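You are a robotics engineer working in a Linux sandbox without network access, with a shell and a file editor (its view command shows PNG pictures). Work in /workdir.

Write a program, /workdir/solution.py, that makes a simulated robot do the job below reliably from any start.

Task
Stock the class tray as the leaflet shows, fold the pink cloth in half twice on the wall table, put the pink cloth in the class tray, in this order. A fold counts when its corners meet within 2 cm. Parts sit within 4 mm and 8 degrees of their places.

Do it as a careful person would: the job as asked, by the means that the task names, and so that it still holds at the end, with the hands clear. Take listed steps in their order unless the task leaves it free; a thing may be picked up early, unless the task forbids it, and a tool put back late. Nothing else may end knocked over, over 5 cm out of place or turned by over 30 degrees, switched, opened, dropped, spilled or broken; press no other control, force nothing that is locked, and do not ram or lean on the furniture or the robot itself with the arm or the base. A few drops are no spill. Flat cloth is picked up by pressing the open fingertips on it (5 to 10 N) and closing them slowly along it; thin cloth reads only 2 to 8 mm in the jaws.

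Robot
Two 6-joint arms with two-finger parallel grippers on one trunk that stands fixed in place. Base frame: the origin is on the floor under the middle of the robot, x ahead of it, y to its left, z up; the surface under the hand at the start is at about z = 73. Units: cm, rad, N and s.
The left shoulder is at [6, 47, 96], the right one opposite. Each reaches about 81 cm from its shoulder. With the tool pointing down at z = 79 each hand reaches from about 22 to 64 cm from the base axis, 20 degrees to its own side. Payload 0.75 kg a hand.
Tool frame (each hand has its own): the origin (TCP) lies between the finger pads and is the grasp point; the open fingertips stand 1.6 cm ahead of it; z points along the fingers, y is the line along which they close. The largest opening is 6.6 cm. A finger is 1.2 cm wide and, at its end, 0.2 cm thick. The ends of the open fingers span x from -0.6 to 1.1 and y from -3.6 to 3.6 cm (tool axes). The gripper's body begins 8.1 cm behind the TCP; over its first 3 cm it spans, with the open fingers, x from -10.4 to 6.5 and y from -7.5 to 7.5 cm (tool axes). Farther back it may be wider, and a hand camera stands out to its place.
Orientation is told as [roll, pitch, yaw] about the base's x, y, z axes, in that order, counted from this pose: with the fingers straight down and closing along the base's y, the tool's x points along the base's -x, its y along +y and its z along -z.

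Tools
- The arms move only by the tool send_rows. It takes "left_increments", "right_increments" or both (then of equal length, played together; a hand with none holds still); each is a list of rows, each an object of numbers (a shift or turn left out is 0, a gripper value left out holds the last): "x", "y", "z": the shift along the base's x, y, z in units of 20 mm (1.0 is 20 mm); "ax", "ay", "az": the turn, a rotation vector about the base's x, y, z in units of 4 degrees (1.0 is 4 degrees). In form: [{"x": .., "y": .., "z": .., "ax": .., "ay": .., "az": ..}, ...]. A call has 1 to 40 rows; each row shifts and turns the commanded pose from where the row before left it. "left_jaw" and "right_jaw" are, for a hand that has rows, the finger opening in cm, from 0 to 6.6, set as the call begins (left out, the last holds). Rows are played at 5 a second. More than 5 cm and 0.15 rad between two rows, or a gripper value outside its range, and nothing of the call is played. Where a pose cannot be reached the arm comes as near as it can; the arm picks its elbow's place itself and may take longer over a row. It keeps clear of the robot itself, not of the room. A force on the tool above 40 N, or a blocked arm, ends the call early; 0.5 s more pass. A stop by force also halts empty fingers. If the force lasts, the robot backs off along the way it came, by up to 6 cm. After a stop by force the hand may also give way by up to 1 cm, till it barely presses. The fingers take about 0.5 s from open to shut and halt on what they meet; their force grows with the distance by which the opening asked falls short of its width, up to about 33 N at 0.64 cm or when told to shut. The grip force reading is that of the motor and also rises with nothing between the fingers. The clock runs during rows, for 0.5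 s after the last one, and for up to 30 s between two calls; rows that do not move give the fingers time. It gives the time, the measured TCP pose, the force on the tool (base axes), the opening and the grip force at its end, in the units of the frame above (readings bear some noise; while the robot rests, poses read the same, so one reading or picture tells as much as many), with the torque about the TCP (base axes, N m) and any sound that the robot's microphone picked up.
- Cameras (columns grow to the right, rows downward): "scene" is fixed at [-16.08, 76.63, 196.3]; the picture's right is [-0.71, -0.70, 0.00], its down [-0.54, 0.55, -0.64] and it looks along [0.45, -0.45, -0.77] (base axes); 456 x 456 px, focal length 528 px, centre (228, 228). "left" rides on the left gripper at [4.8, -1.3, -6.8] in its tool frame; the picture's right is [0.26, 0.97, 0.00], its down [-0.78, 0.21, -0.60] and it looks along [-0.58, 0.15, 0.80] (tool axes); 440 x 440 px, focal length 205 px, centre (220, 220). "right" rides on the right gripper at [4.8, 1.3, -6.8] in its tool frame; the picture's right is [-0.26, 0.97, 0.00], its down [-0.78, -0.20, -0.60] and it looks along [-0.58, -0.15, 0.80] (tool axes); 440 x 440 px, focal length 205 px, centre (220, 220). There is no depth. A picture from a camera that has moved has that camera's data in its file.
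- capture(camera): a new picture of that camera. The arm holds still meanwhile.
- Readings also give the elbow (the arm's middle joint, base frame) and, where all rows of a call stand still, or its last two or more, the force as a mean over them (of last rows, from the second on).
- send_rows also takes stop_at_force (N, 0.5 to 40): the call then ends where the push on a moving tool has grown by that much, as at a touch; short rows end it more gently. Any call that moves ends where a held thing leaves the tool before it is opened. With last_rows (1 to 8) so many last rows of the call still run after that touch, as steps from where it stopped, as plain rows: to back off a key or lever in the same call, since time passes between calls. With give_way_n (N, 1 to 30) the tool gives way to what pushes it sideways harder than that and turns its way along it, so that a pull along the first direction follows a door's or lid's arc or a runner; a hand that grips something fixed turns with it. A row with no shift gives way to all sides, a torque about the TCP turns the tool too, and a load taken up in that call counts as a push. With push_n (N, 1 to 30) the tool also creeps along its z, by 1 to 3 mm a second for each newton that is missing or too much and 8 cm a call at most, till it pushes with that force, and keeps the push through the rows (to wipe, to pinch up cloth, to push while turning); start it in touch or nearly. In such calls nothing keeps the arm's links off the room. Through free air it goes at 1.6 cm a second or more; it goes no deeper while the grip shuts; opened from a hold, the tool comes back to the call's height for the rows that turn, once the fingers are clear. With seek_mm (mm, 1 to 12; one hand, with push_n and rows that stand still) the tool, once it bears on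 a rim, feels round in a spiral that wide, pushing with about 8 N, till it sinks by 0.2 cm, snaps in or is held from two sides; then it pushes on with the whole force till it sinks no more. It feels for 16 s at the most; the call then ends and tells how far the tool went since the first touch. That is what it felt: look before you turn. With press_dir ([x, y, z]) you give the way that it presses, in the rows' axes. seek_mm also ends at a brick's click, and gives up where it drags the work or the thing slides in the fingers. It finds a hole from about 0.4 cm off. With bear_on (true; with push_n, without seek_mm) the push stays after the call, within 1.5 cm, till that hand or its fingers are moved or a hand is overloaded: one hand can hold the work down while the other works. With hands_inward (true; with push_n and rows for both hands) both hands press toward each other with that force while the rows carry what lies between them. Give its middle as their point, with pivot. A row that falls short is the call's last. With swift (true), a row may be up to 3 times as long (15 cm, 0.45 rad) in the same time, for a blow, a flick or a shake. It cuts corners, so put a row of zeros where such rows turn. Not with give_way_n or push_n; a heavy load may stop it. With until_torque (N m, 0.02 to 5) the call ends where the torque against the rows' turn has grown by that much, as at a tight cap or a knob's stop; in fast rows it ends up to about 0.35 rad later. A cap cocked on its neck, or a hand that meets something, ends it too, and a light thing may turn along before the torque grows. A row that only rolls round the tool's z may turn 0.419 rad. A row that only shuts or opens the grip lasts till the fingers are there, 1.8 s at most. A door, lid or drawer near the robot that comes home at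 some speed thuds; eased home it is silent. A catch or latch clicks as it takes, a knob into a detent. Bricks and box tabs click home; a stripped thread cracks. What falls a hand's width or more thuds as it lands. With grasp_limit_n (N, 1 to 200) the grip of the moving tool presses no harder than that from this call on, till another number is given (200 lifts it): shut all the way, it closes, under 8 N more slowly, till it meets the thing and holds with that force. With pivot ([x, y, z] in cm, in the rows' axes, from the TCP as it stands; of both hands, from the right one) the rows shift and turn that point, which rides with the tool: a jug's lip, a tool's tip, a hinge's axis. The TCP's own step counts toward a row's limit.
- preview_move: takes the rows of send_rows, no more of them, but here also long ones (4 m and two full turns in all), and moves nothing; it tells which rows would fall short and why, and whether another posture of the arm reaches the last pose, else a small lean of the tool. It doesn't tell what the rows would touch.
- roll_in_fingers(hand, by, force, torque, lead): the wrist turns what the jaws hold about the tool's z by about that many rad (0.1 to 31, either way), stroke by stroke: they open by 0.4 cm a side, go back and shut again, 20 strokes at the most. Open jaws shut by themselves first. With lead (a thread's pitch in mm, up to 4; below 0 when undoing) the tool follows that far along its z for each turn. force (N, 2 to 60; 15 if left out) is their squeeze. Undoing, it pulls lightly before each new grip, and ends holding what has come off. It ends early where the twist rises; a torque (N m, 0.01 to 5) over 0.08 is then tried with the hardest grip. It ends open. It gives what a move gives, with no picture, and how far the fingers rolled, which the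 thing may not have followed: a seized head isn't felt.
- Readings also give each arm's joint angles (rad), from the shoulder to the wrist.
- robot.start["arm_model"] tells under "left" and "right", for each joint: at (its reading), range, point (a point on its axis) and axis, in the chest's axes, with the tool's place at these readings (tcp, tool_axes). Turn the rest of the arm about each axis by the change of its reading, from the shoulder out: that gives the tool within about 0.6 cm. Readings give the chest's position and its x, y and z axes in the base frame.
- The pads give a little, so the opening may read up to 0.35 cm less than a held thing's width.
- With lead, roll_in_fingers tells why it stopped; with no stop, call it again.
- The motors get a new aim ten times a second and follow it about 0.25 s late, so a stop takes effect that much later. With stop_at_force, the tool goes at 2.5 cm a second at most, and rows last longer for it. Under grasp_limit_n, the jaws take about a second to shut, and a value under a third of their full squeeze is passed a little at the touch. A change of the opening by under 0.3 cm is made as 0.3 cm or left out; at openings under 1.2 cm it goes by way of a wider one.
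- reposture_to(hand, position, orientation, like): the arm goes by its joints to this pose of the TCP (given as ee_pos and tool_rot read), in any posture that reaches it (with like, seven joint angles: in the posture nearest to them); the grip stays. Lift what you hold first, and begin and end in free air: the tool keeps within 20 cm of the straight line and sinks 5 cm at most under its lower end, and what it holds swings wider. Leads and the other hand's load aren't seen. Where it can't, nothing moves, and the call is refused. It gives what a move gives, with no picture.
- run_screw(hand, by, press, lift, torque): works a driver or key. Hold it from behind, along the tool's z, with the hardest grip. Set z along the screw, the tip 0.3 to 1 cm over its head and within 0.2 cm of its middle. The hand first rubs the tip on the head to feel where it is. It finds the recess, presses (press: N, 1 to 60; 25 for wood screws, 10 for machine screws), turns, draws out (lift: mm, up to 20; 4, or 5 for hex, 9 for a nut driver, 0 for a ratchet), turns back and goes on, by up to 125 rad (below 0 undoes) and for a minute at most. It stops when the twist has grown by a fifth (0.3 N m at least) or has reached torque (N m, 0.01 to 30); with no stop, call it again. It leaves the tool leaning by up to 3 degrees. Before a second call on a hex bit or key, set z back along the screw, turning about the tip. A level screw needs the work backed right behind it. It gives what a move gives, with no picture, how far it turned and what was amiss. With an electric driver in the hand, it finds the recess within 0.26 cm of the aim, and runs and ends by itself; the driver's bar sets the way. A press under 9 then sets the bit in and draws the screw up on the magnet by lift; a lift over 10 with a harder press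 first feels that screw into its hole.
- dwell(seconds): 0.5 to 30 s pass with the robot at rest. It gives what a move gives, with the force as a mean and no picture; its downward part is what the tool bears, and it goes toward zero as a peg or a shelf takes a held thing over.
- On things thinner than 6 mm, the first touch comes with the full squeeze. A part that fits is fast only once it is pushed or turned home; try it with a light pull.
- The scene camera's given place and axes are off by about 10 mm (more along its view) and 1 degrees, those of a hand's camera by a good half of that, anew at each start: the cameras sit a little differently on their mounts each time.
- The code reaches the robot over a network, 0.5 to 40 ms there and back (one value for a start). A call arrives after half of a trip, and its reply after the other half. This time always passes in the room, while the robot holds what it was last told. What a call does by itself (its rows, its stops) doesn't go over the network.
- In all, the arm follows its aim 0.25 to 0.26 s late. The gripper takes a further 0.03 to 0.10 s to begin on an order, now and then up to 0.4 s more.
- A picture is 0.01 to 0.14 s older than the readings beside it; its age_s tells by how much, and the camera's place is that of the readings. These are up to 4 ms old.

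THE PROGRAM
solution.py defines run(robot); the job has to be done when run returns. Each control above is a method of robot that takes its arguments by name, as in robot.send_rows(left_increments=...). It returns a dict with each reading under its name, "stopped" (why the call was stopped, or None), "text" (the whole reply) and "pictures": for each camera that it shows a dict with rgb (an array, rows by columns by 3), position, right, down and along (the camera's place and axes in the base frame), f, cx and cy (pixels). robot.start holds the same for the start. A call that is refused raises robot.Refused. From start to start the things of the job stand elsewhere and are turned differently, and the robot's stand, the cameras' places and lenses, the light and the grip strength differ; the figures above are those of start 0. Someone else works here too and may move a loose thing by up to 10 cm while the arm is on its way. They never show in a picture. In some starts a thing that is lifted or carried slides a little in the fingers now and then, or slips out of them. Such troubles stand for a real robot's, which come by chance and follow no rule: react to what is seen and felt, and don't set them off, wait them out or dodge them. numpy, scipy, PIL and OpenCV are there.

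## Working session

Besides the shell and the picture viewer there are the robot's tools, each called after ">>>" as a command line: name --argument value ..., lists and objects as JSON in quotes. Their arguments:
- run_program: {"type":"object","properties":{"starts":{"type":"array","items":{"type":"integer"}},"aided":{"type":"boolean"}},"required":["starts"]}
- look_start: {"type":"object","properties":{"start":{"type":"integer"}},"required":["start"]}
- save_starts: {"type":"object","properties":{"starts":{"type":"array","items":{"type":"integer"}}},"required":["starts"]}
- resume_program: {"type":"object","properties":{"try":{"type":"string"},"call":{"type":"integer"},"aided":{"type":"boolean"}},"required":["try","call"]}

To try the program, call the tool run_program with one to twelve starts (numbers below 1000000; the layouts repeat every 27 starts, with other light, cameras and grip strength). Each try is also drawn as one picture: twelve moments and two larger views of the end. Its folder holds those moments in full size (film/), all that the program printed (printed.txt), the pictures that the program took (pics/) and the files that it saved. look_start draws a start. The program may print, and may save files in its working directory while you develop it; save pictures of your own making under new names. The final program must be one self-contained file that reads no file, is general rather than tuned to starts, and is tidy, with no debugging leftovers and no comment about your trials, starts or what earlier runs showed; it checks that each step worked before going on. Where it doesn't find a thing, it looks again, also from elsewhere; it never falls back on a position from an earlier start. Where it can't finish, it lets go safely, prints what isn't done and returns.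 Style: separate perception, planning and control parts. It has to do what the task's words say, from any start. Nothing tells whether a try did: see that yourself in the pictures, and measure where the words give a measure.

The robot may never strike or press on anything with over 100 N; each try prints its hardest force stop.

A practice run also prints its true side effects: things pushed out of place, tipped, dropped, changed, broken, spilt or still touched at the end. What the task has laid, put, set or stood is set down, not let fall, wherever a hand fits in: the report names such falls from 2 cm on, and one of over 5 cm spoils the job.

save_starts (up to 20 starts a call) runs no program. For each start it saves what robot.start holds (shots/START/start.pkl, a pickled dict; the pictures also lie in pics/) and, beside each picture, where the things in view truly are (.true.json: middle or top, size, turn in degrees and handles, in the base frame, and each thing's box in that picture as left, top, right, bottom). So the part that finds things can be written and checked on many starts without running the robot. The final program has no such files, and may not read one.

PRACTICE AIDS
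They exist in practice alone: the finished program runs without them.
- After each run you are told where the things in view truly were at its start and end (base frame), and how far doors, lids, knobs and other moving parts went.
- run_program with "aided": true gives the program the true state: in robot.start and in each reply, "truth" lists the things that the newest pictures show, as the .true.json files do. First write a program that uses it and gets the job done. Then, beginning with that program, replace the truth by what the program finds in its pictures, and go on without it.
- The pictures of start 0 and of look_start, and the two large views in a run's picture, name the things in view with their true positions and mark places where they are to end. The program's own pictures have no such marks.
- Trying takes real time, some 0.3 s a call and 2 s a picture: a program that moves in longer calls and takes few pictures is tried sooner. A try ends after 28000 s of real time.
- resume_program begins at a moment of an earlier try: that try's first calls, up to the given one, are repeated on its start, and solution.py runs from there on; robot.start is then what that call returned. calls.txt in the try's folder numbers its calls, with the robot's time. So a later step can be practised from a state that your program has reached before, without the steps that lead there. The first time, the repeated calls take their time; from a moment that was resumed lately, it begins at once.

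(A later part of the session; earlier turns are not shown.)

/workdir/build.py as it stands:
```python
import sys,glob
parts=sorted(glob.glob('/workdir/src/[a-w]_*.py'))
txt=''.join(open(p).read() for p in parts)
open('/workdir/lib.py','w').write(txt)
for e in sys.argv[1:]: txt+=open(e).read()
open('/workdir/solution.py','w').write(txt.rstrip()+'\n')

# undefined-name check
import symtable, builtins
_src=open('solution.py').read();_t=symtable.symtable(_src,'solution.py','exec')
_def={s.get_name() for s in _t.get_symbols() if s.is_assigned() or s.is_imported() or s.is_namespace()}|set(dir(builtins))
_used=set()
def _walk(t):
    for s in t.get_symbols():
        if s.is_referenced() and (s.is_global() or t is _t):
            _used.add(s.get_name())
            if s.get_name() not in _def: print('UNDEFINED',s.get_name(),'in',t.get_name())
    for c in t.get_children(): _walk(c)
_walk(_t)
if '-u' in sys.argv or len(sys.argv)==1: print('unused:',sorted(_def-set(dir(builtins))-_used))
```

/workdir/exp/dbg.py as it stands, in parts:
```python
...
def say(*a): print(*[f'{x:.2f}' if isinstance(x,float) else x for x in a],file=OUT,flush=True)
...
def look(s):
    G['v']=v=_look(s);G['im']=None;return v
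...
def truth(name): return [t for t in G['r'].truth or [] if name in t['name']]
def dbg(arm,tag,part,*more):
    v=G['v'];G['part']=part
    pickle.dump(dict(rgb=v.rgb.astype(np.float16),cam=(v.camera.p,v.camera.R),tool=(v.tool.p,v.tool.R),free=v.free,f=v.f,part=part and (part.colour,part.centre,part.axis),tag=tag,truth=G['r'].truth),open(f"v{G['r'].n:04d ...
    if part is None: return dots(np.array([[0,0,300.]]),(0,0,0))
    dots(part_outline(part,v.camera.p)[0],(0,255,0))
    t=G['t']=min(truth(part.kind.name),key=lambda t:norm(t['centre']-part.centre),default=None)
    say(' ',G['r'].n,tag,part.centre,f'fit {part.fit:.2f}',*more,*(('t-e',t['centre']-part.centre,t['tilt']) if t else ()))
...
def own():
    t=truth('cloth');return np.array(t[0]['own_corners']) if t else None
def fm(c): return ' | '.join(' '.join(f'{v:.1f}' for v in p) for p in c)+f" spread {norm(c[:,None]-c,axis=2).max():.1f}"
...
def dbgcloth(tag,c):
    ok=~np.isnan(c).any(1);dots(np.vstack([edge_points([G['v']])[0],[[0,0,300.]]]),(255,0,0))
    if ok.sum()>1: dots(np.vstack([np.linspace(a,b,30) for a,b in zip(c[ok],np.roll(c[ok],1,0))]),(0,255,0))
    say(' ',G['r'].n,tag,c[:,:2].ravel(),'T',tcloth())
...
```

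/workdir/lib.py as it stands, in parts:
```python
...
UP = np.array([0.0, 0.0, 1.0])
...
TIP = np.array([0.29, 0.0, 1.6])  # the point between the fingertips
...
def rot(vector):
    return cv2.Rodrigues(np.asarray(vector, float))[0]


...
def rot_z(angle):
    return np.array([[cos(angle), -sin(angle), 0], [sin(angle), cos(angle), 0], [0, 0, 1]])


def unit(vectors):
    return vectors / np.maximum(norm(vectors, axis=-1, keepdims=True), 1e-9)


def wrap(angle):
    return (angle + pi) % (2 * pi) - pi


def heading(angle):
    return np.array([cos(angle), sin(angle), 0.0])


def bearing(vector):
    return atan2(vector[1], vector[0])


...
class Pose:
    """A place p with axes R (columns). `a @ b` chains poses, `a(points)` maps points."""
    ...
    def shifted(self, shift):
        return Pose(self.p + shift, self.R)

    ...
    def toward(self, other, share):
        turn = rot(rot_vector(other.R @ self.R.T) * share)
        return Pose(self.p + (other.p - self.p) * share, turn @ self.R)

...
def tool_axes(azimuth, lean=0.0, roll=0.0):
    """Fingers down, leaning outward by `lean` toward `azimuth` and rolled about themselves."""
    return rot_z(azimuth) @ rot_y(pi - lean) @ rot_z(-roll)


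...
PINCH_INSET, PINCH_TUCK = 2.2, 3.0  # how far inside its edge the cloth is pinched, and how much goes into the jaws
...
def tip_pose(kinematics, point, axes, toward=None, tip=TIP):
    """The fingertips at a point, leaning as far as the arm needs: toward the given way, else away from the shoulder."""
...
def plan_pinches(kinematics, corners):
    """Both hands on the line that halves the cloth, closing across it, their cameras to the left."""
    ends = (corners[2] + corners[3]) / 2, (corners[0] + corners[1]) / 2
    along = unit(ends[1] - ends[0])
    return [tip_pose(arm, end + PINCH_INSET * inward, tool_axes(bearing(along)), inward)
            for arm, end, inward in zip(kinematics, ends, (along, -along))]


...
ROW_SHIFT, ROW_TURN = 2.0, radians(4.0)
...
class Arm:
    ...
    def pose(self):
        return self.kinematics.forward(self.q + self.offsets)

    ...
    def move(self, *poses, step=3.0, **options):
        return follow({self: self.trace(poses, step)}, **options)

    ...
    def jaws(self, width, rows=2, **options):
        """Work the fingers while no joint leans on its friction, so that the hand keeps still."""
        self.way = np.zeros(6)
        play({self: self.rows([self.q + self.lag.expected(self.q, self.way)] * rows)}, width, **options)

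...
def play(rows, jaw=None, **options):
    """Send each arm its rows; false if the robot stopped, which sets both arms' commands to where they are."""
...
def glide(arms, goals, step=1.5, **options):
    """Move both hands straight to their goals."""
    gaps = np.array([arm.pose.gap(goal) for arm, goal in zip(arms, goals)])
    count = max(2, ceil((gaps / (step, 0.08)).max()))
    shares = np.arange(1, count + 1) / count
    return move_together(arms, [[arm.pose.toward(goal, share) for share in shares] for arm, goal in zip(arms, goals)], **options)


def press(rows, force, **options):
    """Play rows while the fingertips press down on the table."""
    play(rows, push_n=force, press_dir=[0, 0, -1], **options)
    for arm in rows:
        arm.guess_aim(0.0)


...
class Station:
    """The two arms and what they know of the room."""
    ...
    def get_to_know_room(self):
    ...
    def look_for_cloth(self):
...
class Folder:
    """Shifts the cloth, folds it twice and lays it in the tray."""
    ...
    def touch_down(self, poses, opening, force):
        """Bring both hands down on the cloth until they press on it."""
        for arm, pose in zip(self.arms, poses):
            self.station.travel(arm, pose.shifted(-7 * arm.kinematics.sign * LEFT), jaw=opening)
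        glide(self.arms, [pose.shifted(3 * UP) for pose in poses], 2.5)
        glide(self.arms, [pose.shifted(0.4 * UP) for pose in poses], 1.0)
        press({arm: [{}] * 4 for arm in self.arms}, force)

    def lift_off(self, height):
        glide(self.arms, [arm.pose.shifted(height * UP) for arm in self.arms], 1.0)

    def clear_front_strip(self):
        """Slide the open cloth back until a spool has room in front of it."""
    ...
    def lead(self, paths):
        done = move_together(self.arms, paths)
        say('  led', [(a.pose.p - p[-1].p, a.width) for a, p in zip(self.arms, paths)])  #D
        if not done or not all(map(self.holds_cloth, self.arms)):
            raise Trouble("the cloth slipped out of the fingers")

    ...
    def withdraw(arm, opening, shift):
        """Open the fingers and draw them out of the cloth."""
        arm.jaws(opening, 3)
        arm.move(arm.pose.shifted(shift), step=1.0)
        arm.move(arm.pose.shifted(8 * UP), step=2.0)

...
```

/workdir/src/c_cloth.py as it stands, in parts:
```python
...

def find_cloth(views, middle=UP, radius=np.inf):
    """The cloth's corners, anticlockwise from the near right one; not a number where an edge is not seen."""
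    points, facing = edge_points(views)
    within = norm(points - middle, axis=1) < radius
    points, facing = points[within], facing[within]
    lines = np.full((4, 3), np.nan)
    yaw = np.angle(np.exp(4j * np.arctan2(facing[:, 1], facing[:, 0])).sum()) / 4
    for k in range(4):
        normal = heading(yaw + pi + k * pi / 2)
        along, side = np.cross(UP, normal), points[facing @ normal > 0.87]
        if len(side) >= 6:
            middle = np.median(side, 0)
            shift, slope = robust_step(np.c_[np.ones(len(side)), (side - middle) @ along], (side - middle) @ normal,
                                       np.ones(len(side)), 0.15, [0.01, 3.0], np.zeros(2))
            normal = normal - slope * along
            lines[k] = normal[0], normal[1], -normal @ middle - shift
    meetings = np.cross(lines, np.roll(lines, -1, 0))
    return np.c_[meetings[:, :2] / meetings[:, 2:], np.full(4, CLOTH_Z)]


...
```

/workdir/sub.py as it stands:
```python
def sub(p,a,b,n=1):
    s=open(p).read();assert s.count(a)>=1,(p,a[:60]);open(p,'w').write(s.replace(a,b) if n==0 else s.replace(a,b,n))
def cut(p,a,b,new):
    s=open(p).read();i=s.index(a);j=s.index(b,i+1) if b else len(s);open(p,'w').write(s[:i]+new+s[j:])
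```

>>> run_program --starts '[270,273,276,277]' --aided true

```text
start 270: the program ran to its end; ended at 157 s after 119 calls; force stops 0; side effects: class cloth is still touched; picture: runs/062_start270/film.png
truly, at the start (base frame, cm): class tray middle [53.4, -29.7, 76.4], turned -93.0 degrees; ribbon spool middle [43.7, 37.9, 74.5], turned 152.0 degrees; ribbon spool middle [48.1, 51.0, 74.2], turned -62.0 degrees; ribbon spool middle [45.3, 25.8, 73.9], turned 90.0 degrees; ribbon spool middle [36.4, 48.5, 74.4], turned -161.0 degrees; ribbon spool middle [73.2, 49.2, 73.9], turned -35.0 degrees; stamen tube middle [35.3, 34.2, 76.4], turned -33.0 degrees; stamen tube middle [38.0, 26.5, 73.9], turned 175.0 degrees; stamen tube middle [51.9, 33.8, 77.0], turned -110.0 degrees; stamen tube middle [72.5, 34.0, 76.4], turned -66.0 degrees; tint pot middle [57.7, 36.3, 75.7], turned -70.0 degrees; tint pot middle [59.5, 43.9, 75.7], turned 123.0 degrees; pink cloth middle [49.1, 2.8, 73.1], its own corners [[35.4, 19.5, 73.1], [34.9, -13.7, 73.1], [62.6, -13.5, 73.1], [63.2, 18.6, 73.1]], 98% lying open; wall table top [56.1, 5.0, 73.0], turned -90.0 degrees; class tray top [47.6, -29.5, 73.5], turned -93.0 degrees; parts board middle [52.2, 39.5, 74.1], turned -90.0 degrees
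truly, at the end (base frame, cm): class tray middle [53.4, -29.7, 76.4], turned -93.0 degrees; ribbon spool middle [43.7, 37.9, 74.5], turned 152.0 degrees; ribbon spool middle [48.1, 51.0, 74.2], turned -62.0 degrees; ribbon spool middle [45.3, 25.8, 73.9], turned 90.0 degrees; ribbon spool middle [36.4, 48.5, 74.4], turned -161.0 degrees; ribbon spool middle [73.2, 49.2, 73.9], turned -35.0 degrees; stamen tube middle [35.3, 34.2, 76.4], turned -33.0 degrees; stamen tube middle [38.0, 26.5, 73.9], turned 175.0 degrees; stamen tube middle [51.9, 33.8, 77.0], turned -110.0 degrees; stamen tube middle [72.5, 34.0, 76.4], turned -66.0 degrees; tint pot middle [57.7, 36.3, 75.7], turned -70.0 degrees; tint pot middle [59.5, 43.9, 75.7], turned 123.0 degrees; pink cloth middle [42.3, 2.2, 73.4], its own corners [[45.9, 19.0, 73.1], [47.2, -14.6, 73.1], [47.7, -15.2, 73.2], [50.3, 18.0, 73.1]], 50% lying open; wall table top [56.1, 5.0, 73.0], turned -90.0 degrees; class tray top [47.6, -29.5, 73.5], turned -93.0 degrees; parts board middle [52.2, 39.5, 74.1], turned -90.0 degrees

start 273: the program ran to its end; ended at 162 s after 119 calls; force stops 0; side effects: class cloth is still touched; picture: runs/062_start273/film.png
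truly, at the start (base frame, cm): class tray middle [51.9, -31.5, 76.4], turned -90.0 degrees; ribbon spool middle [51.1, 30.3, 74.5], turned -39.0 degrees; ribbon spool middle [44.3, 42.1, 74.5], turned 59.0 degrees; ribbon spool middle [42.8, 28.4, 74.3], turned -56.0 degrees; ribbon spool middle [66.1, 29.9, 73.9], turned 19.0 degrees; ribbon spool middle [69.2, 39.4, 73.9], turned 43.0 degrees; stamen tube middle [31.8, 31.0, 77.0], turned -46.0 degrees; stamen tube middle [36.4, 29.8, 77.0], turned 139.0 degrees; stamen tube middle [48.8, 51.8, 76.4], turned -14.0 degrees; stamen tube middle [69.7, 50.5, 76.4], turned -81.0 degrees; tint pot middle [33.9, 52.8, 75.1], turned 10.0 degrees; tint pot middle [42.2, 52.1, 75.1], turned -87.0 degrees; pink cloth middle [45.5, 3.9, 73.1], its own corners [[30.0, 19.0, 73.1], [33.2, -14.0, 73.1], [60.7, -10.8, 73.1], [57.8, 21.2, 73.1]], 99% lying open; wall table top [51.0, 5.0, 73.0], turned -90.0 degrees; class tray top [46.1, -31.5, 73.5], turned -90.0 degrees; parts board middle [46.7, 38.9, 74.1], turned -90.0 degrees
truly, at the end (base frame, cm): class tray middle [51.9, -31.5, 76.4], turned -90.0 degrees; ribbon spool middle [51.1, 30.3, 74.5], turned -39.0 degrees; ribbon spool middle [44.3, 42.1, 74.5], turned 59.0 degrees; ribbon spool middle [42.8, 28.4, 74.3], turned -56.0 degrees; ribbon spool middle [66.1, 29.9, 73.9], turned 19.0 degrees; ribbon spool middle [69.2, 39.4, 73.9], turned 43.0 degrees; stamen tube middle [31.8, 31.0, 77.0], turned -46.0 degrees; stamen tube middle [36.4, 29.8, 77.0], turned 139.0 degrees; stamen tube middle [48.8, 51.8, 76.4], turned -14.0 degrees; stamen tube middle [69.7, 50.5, 76.4], turned -81.0 degrees; tint pot middle [33.9, 52.8, 75.1], turned 10.0 degrees; tint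 pot middle [42.2, 52.1, 75.1], turned -87.0 degrees; pink cloth middle [41.0, 0.1, 73.5], its own corners [[46.7, 17.2, 73.1], [46.0, -16.7, 73.1], [45.9, -17.2, 73.2], [49.6, 15.6, 73.1]], 49% lying open; wall table top [51.0, 5.0, 73.0], turned -90.0 degrees; class tray top [46.1, -31.5, 73.5], turned -90.0 degrees; parts board middle [46.7, 38.9, 74.1], turned -90.0 degrees

start 276: the program ran to its end; ended at 159 s after 119 calls; force stops 0; side effects: class cloth is still touched; picture: runs/062_start276/film.png
truly, at the start (base frame, cm): class tray middle [54.1, -35.1, 76.4], turned 96.0 degrees; ribbon spool middle [31.1, 22.8, 74.2], turned 25.0 degrees; ribbon spool middle [40.9, 46.0, 74.2], turned -35.0 degrees; ribbon spool middle [30.4, 37.5, 74.3], turned -5.0 degrees; ribbon spool middle [69.5, 35.1, 73.9], turned -56.0 degrees; ribbon spool middle [54.4, 47.5, 73.9], turned -151.0 degrees; stamen tube middle [44.8, 29.5, 77.0], turned 24.0 degrees; stamen tube middle [66.1, 31.8, 73.8], turned 87.0 degrees; stamen tube middle [53.5, 26.3, 77.0], turned -6.0 degrees; stamen tube middle [44.4, 35.8, 77.0], turned -97.0 degrees; tint pot middle [32.3, 30.1, 75.7], turned -103.0 degrees; tint pot middle [68.1, 42.4, 75.1], turned -100.0 degrees; pink cloth middle [45.7, 1.5, 73.1], its own corners [[31.8, 18.0, 73.1], [31.7, -15.2, 73.1], [59.4, -14.6, 73.1], [59.6, 17.5, 73.1]], 98% lying open; wall table top [51.0, 0.0, 73.0], turned -90.0 degrees; class tray top [59.8, -34.5, 73.5], turned 96.0 degrees; parts board middle [47.2, 34.5, 74.1], turned -90.0 degrees
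truly, at the end (base frame, cm): class tray middle [54.1, -35.1, 76.4], turned 96.0 degrees; ribbon spool middle [31.1, 22.8, 74.2], turned 25.0 degrees; ribbon spool middle [40.9, 46.0, 74.2], turned -35.0 degrees; ribbon spool middle [30.4, 37.5, 74.3], turned -5.0 degrees; ribbon spool middle [69.5, 35.1, 73.9], turned -56.0 degrees; ribbon spool middle [54.4, 47.5, 73.9], turned -151.0 degrees; stamen tube middle [44.8, 29.5, 77.0], turned 24.0 degrees; stamen tube middle [66.1, 31.8, 73.8], turned 87.0 degrees; stamen tube middle [53.5, 26.3, 77.0], turned -6.0 degrees; stamen tube middle [44.4, 35.8, 77.0], turned -97.0 degrees; tint pot middle [32.3, 30.1, 75.7], turned -103.0 degrees; tint pot middle [68.1, 42.4, 75.1], turned -100.0 degrees; pink cloth middle [41.5, -4.6, 73.3], its own corners [[46.9, 12.3, 73.2], [45.9, -21.7, 73.1], [46.5, -21.1, 73.1], [46.6, 12.0, 73.1]], 48% lying open; wall table top [51.0, 0.0, 73.0], turned -90.0 degrees; class tray top [59.8, -34.5, 73.5], turned 96.0 degrees; parts board middle [47.2, 34.5, 74.1], turned -90.0 degrees

start 277: the program ran to its end; ended at 161 s after 119 calls; force stops 0; side effects: class cloth is still touched; picture: runs/062_start277/film.png
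truly, at the start (base frame, cm): class tray middle [54.5, -26.6, 76.4], turned -91.0 degrees; ribbon spool middle [42.5, 40.8, 74.5], turned -165.0 degrees; ribbon spool middle [68.8, 44.6, 73.9], turned -164.0 degrees; ribbon spool middle [32.8, 49.5, 74.5], turned 48.0 degrees; ribbon spool middle [31.1, 57.0, 73.9], turned -33.0 degrees; ribbon spool middle [52.8, 47.0, 74.5], turned -5.0 degrees; stamen tube middle [53.0, 30.0, 76.4], turned -48.0 degrees; stamen tube middle [38.2, 56.5, 76.4], turned -63.0 degrees; stamen tube middle [51.9, 41.3, 77.0], turned -133.0 degrees; stamen tube middle [69.1, 54.2, 76.4], turned -60.0 degrees; tint pot middle [43.8, 56.1, 75.1], turned -10.0 degrees; tint pot middle [46.5, 31.4, 74.3], turned 5.0 degrees; pink cloth middle [42.4, 10.4, 73.1], its own corners [[28.1, 26.6, 73.1], [28.8, -6.6, 73.1], [56.5, -5.4, 73.1], [56.0, 26.7, 73.1]], 98% lying open; wall table top [51.0, 10.0, 73.0], turned -90.0 degrees; class tray top [48.8, -26.5, 73.5], turned -91.0 degrees; parts board middle [47.2, 44.5, 74.1], turned -90.0 degrees
truly, at the end (base frame, cm): class tray middle [54.5, -26.6, 76.4], turned -91.0 degrees; ribbon spool middle [42.5, 40.8, 74.5], turned -165.0 degrees; ribbon spool middle [68.8, 44.6, 73.9], turned -164.0 degrees; ribbon spool middle [32.8, 49.5, 74.5], turned 48.0 degrees; ribbon spool middle [31.1, 57.0, 73.9], turned -33.0 degrees; ribbon spool middle [52.8, 47.0, 74.5], turned -5.0 degrees; stamen tube middle [53.0, 30.0, 76.4], turned -48.0 degrees; stamen tube middle [38.2, 56.5, 76.4], turned -63.0 degrees; stamen tube middle [51.9, 41.3, 77.0], turned -133.0 degrees; stamen tube middle [69.1, 54.2, 76.4], turned -60.0 degrees; tint pot middle [43.8, 56.1, 75.1], turned -10.0 degrees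; tint pot middle [46.5, 31.4, 74.3], turned 5.0 degrees; pink cloth middle [40.9, 4.9, 73.2], its own corners [[45.2, 22.2, 73.1], [46.6, -11.8, 73.1], [49.3, -11.2, 73.1], [47.8, 21.7, 73.1]], 53% lying open; wall table top [51.0, 10.0, 73.0], turned -90.0 degrees; class tray top [48.8, -26.5, 73.5], turned -91.0 degrees; parts board middle [47.2, 44.5, 74.1], turned -90.0 degrees
```

```bash
cd /workdir && for s in 270 273 276 277; do echo == $s; grep -E "^(S|P|refused)" runs/062_start$s/out.txt | sed 's/array//g; s/  */ /g'; done
```

```text
== 270
P lean [0, 0] 91
S 0 [ 0.73 -0.82 -5.36 16.3 1.13] [ 0.4 -0.48 -10.64 14.3 4.12]
S 1.50 [ 2.05 -1.03 10.74 16.5 1.72] [ 1.78 -1.06 11.98 16.3 4.69]
S 3.00 [ 3.55 -0.97 10.88 15.4 2.8 ] [ 3.49 -1. 11.46 15.9 5.62]
S 2.00 [ 3.37 -0.12 -4.4 11.2 2.71] [ 3.1 -0.02 -12.5 11.1 5.72]
S 1.00 [ 2. -0.12 -11.77 13.6 1.92] [ 1.89 -0.06 -13.51 12. 5.08]
S 0.00 [ 1.24 -0.13 -11.64 11.3 1.48] [ 1.32 -0.07 -14.17 13.7 4.8 ]
S -1.00 [ 0.26 -0.15 -13.04 12.5 0.87] [ 0.17 0.36 -7.09 12.2 3.97]
S -2.00 [ -0.55 0.53 -12.63 12.8 0.85] [ -0.52 0.68 -16.38 12.5 4.39]
S -3.00 [ -1.49 0.56 -15.14 14.1 1.34] [-1.32 0.55 -6.71 13.3 5.05]
S -2.00 [-0.82 0.28 9.51 13.7 0.88] [-0.87 0.19 12.7 14.9 4.64]
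S -1.00 [ 0.12 -0.83 13.81 14.1 0.69] [ 0.11 0.14 12.96 12.6 4.19]
S 0.00 [ 1.02 -0.9 13.04 15.2 1.2 ] [ 0.79 -0.87 15.61 14.1 4.47]
S 1.00 [ 2.14 -0.54 6.92 14.9 1.71] [ 1.65 -1.04 14.07 16.2 4.83]
S 2.00 [ 3.04 -0.91 13.26 15.5 2.34] [ 2.52 -1. 13.43 14.6 5.27]
S 3.00 [ 4.16 -0.78 10.79 16.2 3.06] [ 3.66 -1.04 13.17 15.6 5.83]
S 1.50 [ 2.69 -0.05 -11.25 12. 2.47] [ 2.69 0.02 -11.48 10.9 5.55]
S 0.00 [ 1.24 -0.12 -11.18 11. 1.69] [ 1.2 -0. -13.43 11.7 4.72]
S gw [ 1.24 -0.32 -7.64 14.1 1.59] [ 1.2 -0.06 -13.32 13.2 4.62]
S gw [ 1.12 -0.16 -10.18 12.8 1.6 ] [ 1.08 -0.11 -11.46 12.5 4.63]
P 110 +0.1 +0.0 +0.3 +0.1 [([ 0.26, -0.32, 0.04]), ([0.38, 0.4 , 0.34])]
S shut [ 0.94 0.08 -9.95 13. 0.71] [ 0.85 -0.21 2.82 13.5 4.04]
P 113 +3.0 +0.0 +3.1 -3.4 [([ 0.21, -0.45, -0.05]), ([0.15, 0.59, 0.28])]
P strip [ 4.4 -1. ] [ 0.5 -0.6] 0.21 0.24
== 273
P lean [0, 0] 91
S 0 [ 0.92 -0.74 -11.89 15.9 2.23] [ 0.37 -0.73 -5.91 15.2 3.79]
S 1.50 [ 2.61 -1.01 10.39 15.1 3.06] [ 1.7 -1.02 9.5 16. 4.3 ]
S 3.00 [ 4.16 -0.97 9.62 15.4 3.99] [ 2.97 -1.02 8.91 15.9 5.01]
S 2.00 [ 3.57 -0.2 -2.44 10.1 4.11] [ 2.56 0.04 -10.53 10.6 5.04]
S 1.00 [ 3.03 -0.07 -9.64 12. 3.73] [ 1.7 -0.11 -10.57 12.5 4.39]
S 0.00 [ 1.83 -0.02 -10.87 11.7 2.73] [ 0.66 -0.19 -10.18 11.9 3.89]
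S -1.00 [ 1.05 -0.05 -9.94 13. 2.23] [-0.15 0.34 -9.51 11.1 3.77]
S -2.00 [ -0.15 0.29 -10.58 10.1 1.67] [ -1.07 0.68 -13.59 14.2 4.16]
S -3.00 [ -1.03 0.69 -12.48 13.4 1.96] [ -1.71 0.62 -12.85 12.8 4.63]
S -2.00 [-0.31 0.02 7.08 14.1 1.84] [-1.65 -0.01 -5.09 12.2 4.62]
S -1.00 [ 0.37 -0.96 11.19 15.6 1.86] [-0.21 0.16 9.3 14.4 3.68]
S 0.00 [ 1.35 -1. 11.06 16.1 2.23] [ 0.6 -0.89 12.19 13.9 3.82]
S 1.00 [ 2.5 -0.91 11.74 14.7 3.02] [ 1.29 -0.93 10.21 14.1 4.26]
S 2.00 [ 3.56 -0.97 11.26 15.9 3.75] [ 2.39 -0.92 11.77 14.1 4.87]
S 3.00 [ 4.38 -1.03 9.84 15.4 4.25] [ 3.37 -0.92 10.52 14.6 5.69]
S 1.50 [ 3.48 0.08 -9.24 10.9 3.94] [ 2.68 -0. -8.62 11. 5.23]
S 0.00 [ 1.7 -0.19 -6.59 12.7 2.68] [ 0.66 -0.28 -4.49 10.8 3.99]
S gw [ 1.7 -0.07 -7.59 13.2 2.68] [ 0.31 -0.1 -9.81 13.2 3.72]
S gw [ 1.58 -0.12 -7.51 13.6 2.58] [ 0.31 -0.08 -8.65 13.2 3.62]
P 110 +0.3 +0.0 +0.0 +0.0 [([ 0.56, -0.51, 0.14]), ([0.37, 0.2 , 0.24])]
S shut [ 1.56 0.1 -8.85 13.3 1.84] [ 0.14 0.06 -8.63 13.2 3.75]
P 113 +3.2 +0.0 +3.2 -2.9 [([ 0.55, -0.66, 0.06]), ([0.38, 0.28, 0.24])]
P strip [ 2.9 -1.6] [-0.1 -0.5] 0.19 0.23
== 276
P lean [0, 0] 91
S 0 [ 0.71 -0.82 -8.22 15.5 5.12] [ 1.01 -0.66 -9.92 14.1 4.2 ]
S 1.50 [ 2.55 -0.95 7.87 14.8 6.28] [ 1.92 -0.98 7.35 14.3 4.66]
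S 3.00 [ 3.99 -0.91 8.82 15.9 6.99] [ 3.65 -1. 9.05 15.6 5.52]
S 2.00 [ 3.8 -0.06 -4.26 11.3 7.05] [ 3.54 -0.22 -2.87 13.1 5.62]
S 1.00 [ 2.7 -0.08 -7.9 10.9 6.73] [ 2.27 -0.11 -8.09 11.8 5.04]
S 0.00 [ 1.4 -0.11 -8.56 11.2 5.61] [ 1.52 -0.21 -10.12 11.8 4.39]
S -1.00 [ 0.52 -0.04 -9.01 12.4 5.19] [ 0.36 -0.12 -8.96 12.1 3.92]
S -2.00 [-0.18 0.28 -9.07 12.2 4.85] [ -0.56 0.57 -11.65 11.6 3.68]
S -3.00 [ -1.19 0.67 -11.28 12.6 5.25] [ -1.54 0.65 -11.98 13.1 4.3 ]
S -2.00 [-0.63 0.21 8.16 14.6 4.61] [-0.62 0.25 4.64 14.1 3.51]
S -1.00 [ 0.29 -0.84 11.09 14.5 4.75] [ 0.01 -0.72 10.28 13.7 3.35]
S 0.00 [ 1.23 -0.94 7.84 15.8 5.59] [ 1.28 -0.91 9.59 14.7 4.24]
S 1.00 [ 2.09 -0.88 9.84 15.1 5.96] [ 1.98 -0.93 7.47 14.9 4.66]
S 2.00 [ 3.22 -0.79 6.29 15.7 6.53] [ 3.25 -0.93 8.87 14.7 5.06]
S 3.00 [ 4.04 -0.86 9.85 14.7 7.07] [ 3.77 -0.91 8.81 15.1 5.53]
S 1.50 [ 3.11 -0.02 -8.16 10.2 6.93] [ 2.79 -0.04 -7.54 9.2 5.29]
S 0.00 [ 1.63 -0.04 -8.48 11.9 6.08] [ 1.52 -0.1 -8.28 11.1 4.41]
S gw [ 1.62 -0.33 -4.34 13. 6.06] [ 1.4 -0.29 -1.07 13. 4.21]
S gw [ 1.62 -0.3 -3.63 13.2 5.96] [ 1.4 -0.35 -1.47 13. 4.21]
P 110 +0.7 +0.0 +0.4 +0.1 [([ 0.7 , -0.64, 0.48]), ([0.86, 0.43, 0.29])]
S shut [ 1.05 -0.01 -6.17 13.4 4.68] [ 1. 0.02 -6.45 14. 3.44]
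P 113 +3.7 +0.0 +3.4 +0.1 [([ 0.62, -0.76, 0.35]), ([0.66, 0.59, 0.22])]
P strip [-0.3 -0.3] [0.6 0.6] 0.22 0.18
== 277
P lean [0, 4] 91
S 0 [ 0.6 -0.87 -1.6 18. 1.76] [ 1.13 -0.6 -8.06 12.7 3.3 ]
S 1.50 [ 1.74 -0.86 7.5 13.7 2.32] [ 2.57 -1.02 12.11 14.7 3.95]
S 3.00 [ 3.44 -0.83 6.63 14.2 3.48] [ 4.2 -0.71 -2.96 14.8 5.15]
S 2.00 [ 2.64 0.03 -7.44 8.7 3.16] [ 3.8 -0.11 -10.56 11.5 4.96]
S 1.00 [ 2.03 -0.15 -8.06 13.5 2.76] [ 2.83 -0.12 -10.9 12. 4.44]
S 0.00 [ 1.06 -0.1 -8.14 12. 1.92] [ 1.66 -0.34 0.13 11.3 3.65]
S -1.00 [ 0.1 -0.02 -7.04 10.8 1.38] [ 0.6 -0.15 -11.39 11.9 3.02]
S -2.00 [ -0.71 0.65 -10.71 13.9 1.88] [ 0.03 0.27 -7.98 11. 2.65]
S -3.00 [ -1.9 0.67 -10.63 15. 2.43] [-0.37 0.24 10.29 12.7 2.89]
S -2.00 [-1.21 0.29 5.27 13.9 1.59] [ 0.13 -0.46 11.47 14.1 2.59]
S -1.00 [-0.18 -0.14 8.32 12.5 1.44] [ 0.94 -0.66 2.82 14. 2.98]
S 0.00 [ 0.56 -0.81 8.42 14.8 1.84] [ 2.04 -0.91 12.83 14.6 3.69]
S 1.00 [ 1.46 -0.7 9.21 13.5 2.17] [ 2.79 -0.97 13.27 14.9 4.04]
S 2.00 [ 2.54 -0.79 8.91 14.6 2.73] [ 3.78 -0.97 11.69 15.1 4.68]
S 3.00 [ 3.34 -0.74 7.36 13.9 3.34] [ 5. -1.02 10.97 16.1 5.21]
S 1.50 [ 2.48 0.05 -7.53 10.3 3.14] [ 3.8 -0.08 -9.82 10.5 4.73]
S 0.00 [ 1.23 -0.08 -7.41 11.9 2.25] [ 2.29 -0.08 -10.25 10.8 3.99]
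S gw [ 1.17 -0.1 -6.78 13. 2.25] [ 2.29 -0.32 -9.37 13.1 3.89]
S gw [ 1.17 -0.08 -4.51 12.9 2.15] [ 2.28 -0.58 5.68 13.3 3.81]
P 110 -0.1 +0.0 +0.1 +0.0 [([ 0.18, -0.35, 0.1 ]), ([0.46, 0.7 , 0.25])]
S shut [ 0.78 0.27 -4.42 12.3 1.57] [ 1.9 -0.2 -4.23 13.9 2.67]
P 113 +3.8 -0.8 +2.9 +0.0 [([ 0.21, -0.43, 0.03]), ([0.18, 0.86, 0.12])]
P strip [ 2.6 -0.5] [2.7 0.6] 0.20 0.20
```

```bash
cd /workdir && python - <<'EOF'
from sub import *
sub('src/c_cloth.py','''def find_cloth(views, middle=UP, radius=np.inf):
    """The cloth's corners, anticlockwise from the near right one; not a number where an edge is not seen."""''','''def find_cloth(views, middle=UP, radius=np.inf, yaw=0.0):
    """The corners of a cloth turned by about yaw, anticlockwise from the near right one; not a number where an edge is not seen."""''')
sub('src/c_cloth.py','''    yaw = np.angle(np.exp(4j * np.arctan2(facing[:, 1], facing[:, 0])).sum()) / 4
    for k in range(4):
        normal = heading(yaw + pi + k * pi / 2)''','''    yaw += np.angle(np.exp(4j * (np.arctan2(facing[:, 1], facing[:, 0]) - yaw)).sum()) / 4
    for k in range(4):
        normal = heading(yaw + pi + k * pi / 2)''')
EOF
cat > exp/p4.py <<'EOF'
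def rel(c0): 
    c=own();return ' '.join(f'{v:+.1f}' for v in (c-c0)[[0,3,1,2],0])
def tiltrow(a,rad):
    t=unit(np.cross(a.pose.R[:,1],UP))*rad/ROW_TURN
    return {'ax':t[0],'ay':t[1]}
def level(A,force):
    way={a:0 for a in A}
    for k in range(8):
        rows={}
        for a in A:
            e=a.pose.R[2,1]+radians(.1);s=-np.sign(e)*(abs(e)>radians(.13))
            rows[a]=[tiltrow(a,s*(0.75*abs(e)+radians(0.08 if s==way[a] else 0.25))),{}];way[a]=s or way[a]
        say('  tilt',[round(degrees(a.pose.R[2,1]),2) for a in A])
        if not any(r[0]['ax'] for r in rows.values()): break
        press(rows,force)
def plan_fold1(K,pinches,hang,strip):
    tips=[p(TIP) for p in pinches]
    middle,half,sweep=np.mean(tips,0),(tips[0]-tips[1])/2,6+(hang-2.9)/0.8
    turn=wrap(bearing(strip.R[:,1])-bearing(half));way=strip.R[:,0]
    end=strip([hang,PINCH_INSET+norm(half)-.25,0])
    lifted,top=middle+(hang+3)*UP,end-sweep*way+(hang+2)*UP
    def poses(centre,squared,laid):
        arm_left=rot_z(turn*squared)@(half-0.25*unit(half))
        axes=[p.toward(Pose(p.p,strip.R@tool_axes(-pi/2)),squared).R for p in pinches]
        return (tip_pose(K[0],centre+arm_left,axes[0]),
                tip_pose(K[1],centre-arm_left,rot(strip.R[:,1]*radians(40)*laid)@axes[1]))
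    shares=(1-np.cos(np.linspace(0,pi,max(16,int(norm(top-lifted)/1.2)))))/2
    stages=([poses(middle+z*UP,0,0) for z in np.linspace(6,hang+3,8)],
            [poses(lifted+s*(top-lifted),s,0) for s in np.r_[shares,np.ones(5)]],
            [poses(end-(1-s)*sweep*way+np.interp(s*sweep,[0,6,sweep],[hang+0.8,hang-1.6,1.3])*UP,1,s) for s in np.linspace(0,1,25)])
    return [list(zip(*stage)) for stage in stages]
def scoop(K,point,opening,tilt=55,az=-83):
    axes=tool_axes(radians(az),radians(tilt),-pi/2)
    if axes[0,0]>0: axes=tool_axes(radians(az),radians(tilt),pi/2)
    low=-np.sign(axes[2,1])
    return Pose(point-axes@(TIP+[0,low*opening/2,0]),axes)
def shot(tag,arm,O):
    arm.look();dbg(None,tag,None);c=own();say('P',G['r'].n,tag,'' if c is None else fm(c-O),arm.width,arm.force)
def go(robot):
    no=int(os.getcwd().split('start')[-1])
    st=Station(robot);st.get_to_know_room();G['room']=r=st.room
    F=Folder(st);L,R=A=F.arms;K=F.kinematics
    if no%27!=5: F.clear_front_strip()
    st.look_for_cloth();force=10;w=4.4;hang=F.size[0]/2-w/2+.3
    poses=plan_pinches(K,r.cloth);c0=own()
    F.touch_down(poses,w,force);level(A,force)
    press({a:[{}]*10 for a in A},force,jaw=0.0,grasp_limit_n=7.5)
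    play({a:[{}]*3 for a in A},0.0,grasp_limit_n=200)
    R.look();say('P',robot.n,rel(c0),[a.pose.p-p.p for a,p in zip(A,poses)],L.width,R.width,[round(degrees(acos(-p.R[2,2]))) for p in poses])
    F.lift_off(3);glide(A,[p.shifted(5*UP) for p in poses],1.0)
    d=3.5 if no%2 else 2.7
    O=np.array([r.low[0]-d,2,73.]);strip=Pose(O+.12*UP,rot_z(radians(-45)))
    say('P table',r.low[0],truth('wall table') and truth('wall table')[0]['top'][0]-23.75,'d',d)
    for paths in plan_fold1(K,poses,hang,strip): F.lead(paths)
    F.withdraw(L,2.5,strip.R@[3.5,0,.3])
    st.go(L,tip_pose(K[0],O+[9,14,16],tool_axes(radians(-100),radians(15))),jaw=6.6)
    shot('above',L,O)
    c=find_cloth([G['v']],O,14,radians(-45));say('P seen',c[0]-O);dbgcloth('O',c)
    e=np.array([r.low[0]-1.6,c[0][1]-1.0,73])
    L.move(scoop(K[0],e+[1,9,6],5),jaw=5);shot('side',L,O)
    L.move(scoop(K[0],e+[-.5,7,1],5),scoop(K[0],e+[-.3,6,-2],5),step=1);shot('low',L,O)
    L.move(scoop(K[0],e+[0,0,-2],5),step=.8);shot('under',L,O);say('P miss',L.pose.p-scoop(K[0],e+[0,0,-2],5).p)
    L.move(scoop(K[0],e+[0,0,0.3],5),step=.5);shot('raised',L,O)
    for o,z in((3.2,.7),(1.6,1.1),(0,1.2)): L.move(scoop(K[0],e+[0,0,z],o),step=1,jaw=o)
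    L.jaws(0,3);shot('shut',L,O)
    glide(A,[a.pose.shifted([3,0,8]) for a in A],1);shot('up',L,O)
EOF
python build.py exp/dbg.py exp/p4.py
```

```text
(no output)
```

>>> run_program --starts '[270,273,276,277]' --aided true

```text
start 270: the program ran to its end; ended at 141 s after 108 calls; force stops 0; side effects: class cloth is still touched; picture: runs/063_start270/film.png
truly, at the start (base frame, cm): class tray middle [53.4, -29.7, 76.4], turned -93.0 degrees; ribbon spool middle [43.7, 37.9, 74.5], turned 152.0 degrees; ribbon spool middle [48.1, 51.0, 74.2], turned -62.0 degrees; ribbon spool middle [45.3, 25.8, 73.9], turned 90.0 degrees; ribbon spool middle [36.4, 48.5, 74.4], turned -161.0 degrees; ribbon spool middle [73.2, 49.2, 73.9], turned -35.0 degrees; stamen tube middle [35.3, 34.2, 76.4], turned -33.0 degrees; stamen tube middle [38.0, 26.5, 73.9], turned 175.0 degrees; stamen tube middle [51.9, 33.8, 77.0], turned -110.0 degrees; stamen tube middle [72.5, 34.0, 76.4], turned -66.0 degrees; tint pot middle [57.7, 36.3, 75.7], turned -70.0 degrees; tint pot middle [59.5, 43.9, 75.7], turned 123.0 degrees; pink cloth middle [49.1, 2.8, 73.1], its own corners [[35.4, 19.5, 73.1], [34.9, -13.7, 73.1], [62.6, -13.5, 73.1], [63.2, 18.6, 73.1]], 98% lying open; wall table top [56.1, 5.0, 73.0], turned -90.0 degrees; class tray top [47.6, -29.5, 73.5], turned -93.0 degrees; parts board middle [52.2, 39.5, 74.1], turned -90.0 degrees
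truly, at the end (base frame, cm): class tray middle [53.4, -29.7, 76.4], turned -93.0 degrees; ribbon spool middle [43.7, 37.9, 74.5], turned 152.0 degrees; ribbon spool middle [48.1, 51.0, 74.2], turned -62.0 degrees; ribbon spool middle [45.3, 25.8, 73.9], turned 90.0 degrees; ribbon spool middle [36.4, 48.5, 74.4], turned -161.0 degrees; ribbon spool middle [73.2, 49.2, 73.9], turned -35.0 degrees; stamen tube middle [35.3, 34.2, 76.4], turned -33.0 degrees; stamen tube middle [38.0, 26.5, 73.9], turned 175.0 degrees; stamen tube middle [51.9, 33.8, 77.0], turned -110.0 degrees; stamen tube middle [72.5, 34.0, 76.4], turned -66.0 degrees; tint pot middle [57.7, 36.3, 75.7], turned -70.0 degrees; tint pot middle [59.5, 43.9, 75.7], turned 123.0 degrees; pink cloth middle [40.3, 9.3, 77.5], its own corners [[48.5, 23.1, 73.1], [30.9, -3.1, 76.6], [31.0, -4.2, 78.2], [49.5, 20.5, 73.1]], 21% lying open; wall table top [56.1, 5.0, 73.0], turned -90.0 degrees; class tray top [47.6, -29.5, 73.5], turned -93.0 degrees; parts board middle [52.2, 39.5, 74.1], turned -90.0 degrees

start 273: the program ran to its end; ended at 163 s after 123 calls; force stops 0; side effects: class cloth is still touched; picture: runs/063_start273/film.png
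truly, at the start (base frame, cm): class tray middle [51.9, -31.5, 76.4], turned -90.0 degrees; ribbon spool middle [51.1, 30.3, 74.5], turned -39.0 degrees; ribbon spool middle [44.3, 42.1, 74.5], turned 59.0 degrees; ribbon spool middle [42.8, 28.4, 74.3], turned -56.0 degrees; ribbon spool middle [66.1, 29.9, 73.9], turned 19.0 degrees; ribbon spool middle [69.2, 39.4, 73.9], turned 43.0 degrees; stamen tube middle [31.8, 31.0, 77.0], turned -46.0 degrees; stamen tube middle [36.4, 29.8, 77.0], turned 139.0 degrees; stamen tube middle [48.8, 51.8, 76.4], turned -14.0 degrees; stamen tube middle [69.7, 50.5, 76.4], turned -81.0 degrees; tint pot middle [33.9, 52.8, 75.1], turned 10.0 degrees; tint pot middle [42.2, 52.1, 75.1], turned -87.0 degrees; pink cloth middle [45.5, 3.9, 73.1], its own corners [[30.0, 19.0, 73.1], [33.2, -14.0, 73.1], [60.7, -10.8, 73.1], [57.8, 21.2, 73.1]], 99% lying open; wall table top [51.0, 5.0, 73.0], turned -90.0 degrees; class tray top [46.1, -31.5, 73.5], turned -90.0 degrees; parts board middle [46.7, 38.9, 74.1], turned -90.0 degrees
truly, at the end (base frame, cm): class tray middle [51.9, -31.5, 76.4], turned -90.0 degrees; ribbon spool middle [51.1, 30.3, 74.5], turned -39.0 degrees; ribbon spool middle [44.3, 42.1, 74.5], turned 59.0 degrees; ribbon spool middle [42.8, 28.4, 74.3], turned -56.0 degrees; ribbon spool middle [66.1, 29.9, 73.9], turned 19.0 degrees; ribbon spool middle [69.2, 39.4, 73.9], turned 43.0 degrees; stamen tube middle [31.8, 31.0, 77.0], turned -46.0 degrees; stamen tube middle [36.4, 29.8, 77.0], turned 139.0 degrees; stamen tube middle [48.8, 51.8, 76.4], turned -14.0 degrees; stamen tube middle [69.7, 50.5, 76.4], turned -81.0 degrees; tint pot middle [33.9, 52.8, 75.1], turned 10.0 degrees; tint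 pot middle [42.2, 52.1, 75.1], turned -87.0 degrees; pink cloth middle [37.1, 4.3, 81.8], its own corners [[39.8, 16.0, 73.1], [30.2, -2.0, 83.4], [32.3, -5.7, 85.5], [41.2, 14.4, 73.1]], 19% lying open; wall table top [51.0, 5.0, 73.0], turned -90.0 degrees; class tray top [46.1, -31.5, 73.5], turned -90.0 degrees; leaflet middle [67.1, 4.1, 87.7], turned -91.0 degrees

start 276: the program ran to its end; ended at 144 s after 109 calls; force stops 0; side effects: class cloth is still touched; picture: runs/063_start276/film.png
truly, at the start (base frame, cm): class tray middle [54.1, -35.1, 76.4], turned 96.0 degrees; ribbon spool middle [31.1, 22.8, 74.2], turned 25.0 degrees; ribbon spool middle [40.9, 46.0, 74.2], turned -35.0 degrees; ribbon spool middle [30.4, 37.5, 74.3], turned -5.0 degrees; ribbon spool middle [69.5, 35.1, 73.9], turned -56.0 degrees; ribbon spool middle [54.4, 47.5, 73.9], turned -151.0 degrees; stamen tube middle [44.8, 29.5, 77.0], turned 24.0 degrees; stamen tube middle [66.1, 31.8, 73.8], turned 87.0 degrees; stamen tube middle [53.5, 26.3, 77.0], turned -6.0 degrees; stamen tube middle [44.4, 35.8, 77.0], turned -97.0 degrees; tint pot middle [32.3, 30.1, 75.7], turned -103.0 degrees; tint pot middle [68.1, 42.4, 75.1], turned -100.0 degrees; pink cloth middle [45.7, 1.5, 73.1], its own corners [[31.8, 18.0, 73.1], [31.7, -15.2, 73.1], [59.4, -14.6, 73.1], [59.6, 17.5, 73.1]], 98% lying open; wall table top [51.0, 0.0, 73.0], turned -90.0 degrees; class tray top [59.8, -34.5, 73.5], turned 96.0 degrees; parts board middle [47.2, 34.5, 74.1], turned -90.0 degrees
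truly, at the end (base frame, cm): class tray middle [54.1, -35.1, 76.4], turned 96.0 degrees; ribbon spool middle [31.1, 22.8, 74.2], turned 25.0 degrees; ribbon spool middle [40.9, 46.0, 74.2], turned -35.0 degrees; ribbon spool middle [30.4, 37.5, 74.3], turned -5.0 degrees; ribbon spool middle [69.5, 35.1, 73.9], turned -56.0 degrees; ribbon spool middle [54.4, 47.5, 73.9], turned -151.0 degrees; stamen tube middle [44.8, 29.5, 77.0], turned 24.0 degrees; stamen tube middle [66.1, 31.8, 73.8], turned 87.0 degrees; stamen tube middle [53.5, 26.3, 77.0], turned -6.0 degrees; stamen tube middle [44.4, 35.8, 77.0], turned -97.0 degrees; tint pot middle [32.3, 30.1, 75.7], turned -103.0 degrees; tint pot middle [68.1, 42.4, 75.1], turned -100.0 degrees; pink cloth middle [36.9, 6.9, 77.1], its own corners [[43.2, 22.1, 73.1], [26.9, -3.0, 76.4], [29.2, -8.4, 78.8], [43.5, 19.7, 73.1]], 23% lying open; wall table top [51.0, 0.0, 73.0], turned -90.0 degrees; class tray top [59.8, -34.5, 73.5], turned 96.0 degrees; parts board middle [47.2, 34.5, 74.1], turned -90.0 degrees

start 277: the program ran to its end; ended at 144 s after 107 calls; force stops 0; side effects: class cloth is still touched; picture: runs/063_start277/film.png
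truly, at the start (base frame, cm): class tray middle [54.5, -26.6, 76.4], turned -91.0 degrees; ribbon spool middle [42.5, 40.8, 74.5], turned -165.0 degrees; ribbon spool middle [68.8, 44.6, 73.9], turned -164.0 degrees; ribbon spool middle [32.8, 49.5, 74.5], turned 48.0 degrees; ribbon spool middle [31.1, 57.0, 73.9], turned -33.0 degrees; ribbon spool middle [52.8, 47.0, 74.5], turned -5.0 degrees; stamen tube middle [53.0, 30.0, 76.4], turned -48.0 degrees; stamen tube middle [38.2, 56.5, 76.4], turned -63.0 degrees; stamen tube middle [51.9, 41.3, 77.0], turned -133.0 degrees; stamen tube middle [69.1, 54.2, 76.4], turned -60.0 degrees; tint pot middle [43.8, 56.1, 75.1], turned -10.0 degrees; tint pot middle [46.5, 31.4, 74.3], turned 5.0 degrees; pink cloth middle [42.4, 10.4, 73.1], its own corners [[28.1, 26.6, 73.1], [28.8, -6.6, 73.1], [56.5, -5.4, 73.1], [56.0, 26.7, 73.1]], 98% lying open; wall table top [51.0, 10.0, 73.0], turned -90.0 degrees; class tray top [48.8, -26.5, 73.5], turned -91.0 degrees; parts board middle [47.2, 44.5, 74.1], turned -90.0 degrees
truly, at the end (base frame, cm): class tray middle [54.5, -26.6, 76.4], turned -91.0 degrees; ribbon spool middle [42.5, 40.8, 74.5], turned -165.0 degrees; ribbon spool middle [68.8, 44.6, 73.9], turned -164.0 degrees; ribbon spool middle [32.8, 49.5, 74.5], turned 48.0 degrees; ribbon spool middle [31.1, 57.0, 73.9], turned -33.0 degrees; ribbon spool middle [52.8, 47.0, 74.5], turned -5.0 degrees; stamen tube middle [53.0, 30.0, 76.4], turned -48.0 degrees; stamen tube middle [38.2, 56.5, 76.4], turned -63.0 degrees; stamen tube middle [51.9, 41.3, 77.0], turned -133.0 degrees; stamen tube middle [69.1, 54.2, 76.4], turned -60.0 degrees; tint pot middle [43.8, 56.1, 75.1], turned -10.0 degrees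; tint pot middle [46.5, 31.4, 74.3], turned 5.0 degrees; pink cloth middle [35.2, 9.9, 77.7], its own corners [[41.8, 24.2, 73.1], [26.8, -0.8, 76.4], [27.0, -3.3, 78.6], [42.1, 22.1, 73.1]], 19% lying open; wall table top [51.0, 10.0, 73.0], turned -90.0 degrees; class tray top [48.8, -26.5, 73.5], turned -91.0 degrees; leaflet middle [67.4, 8.0, 87.7], turned -88.0 degrees
```

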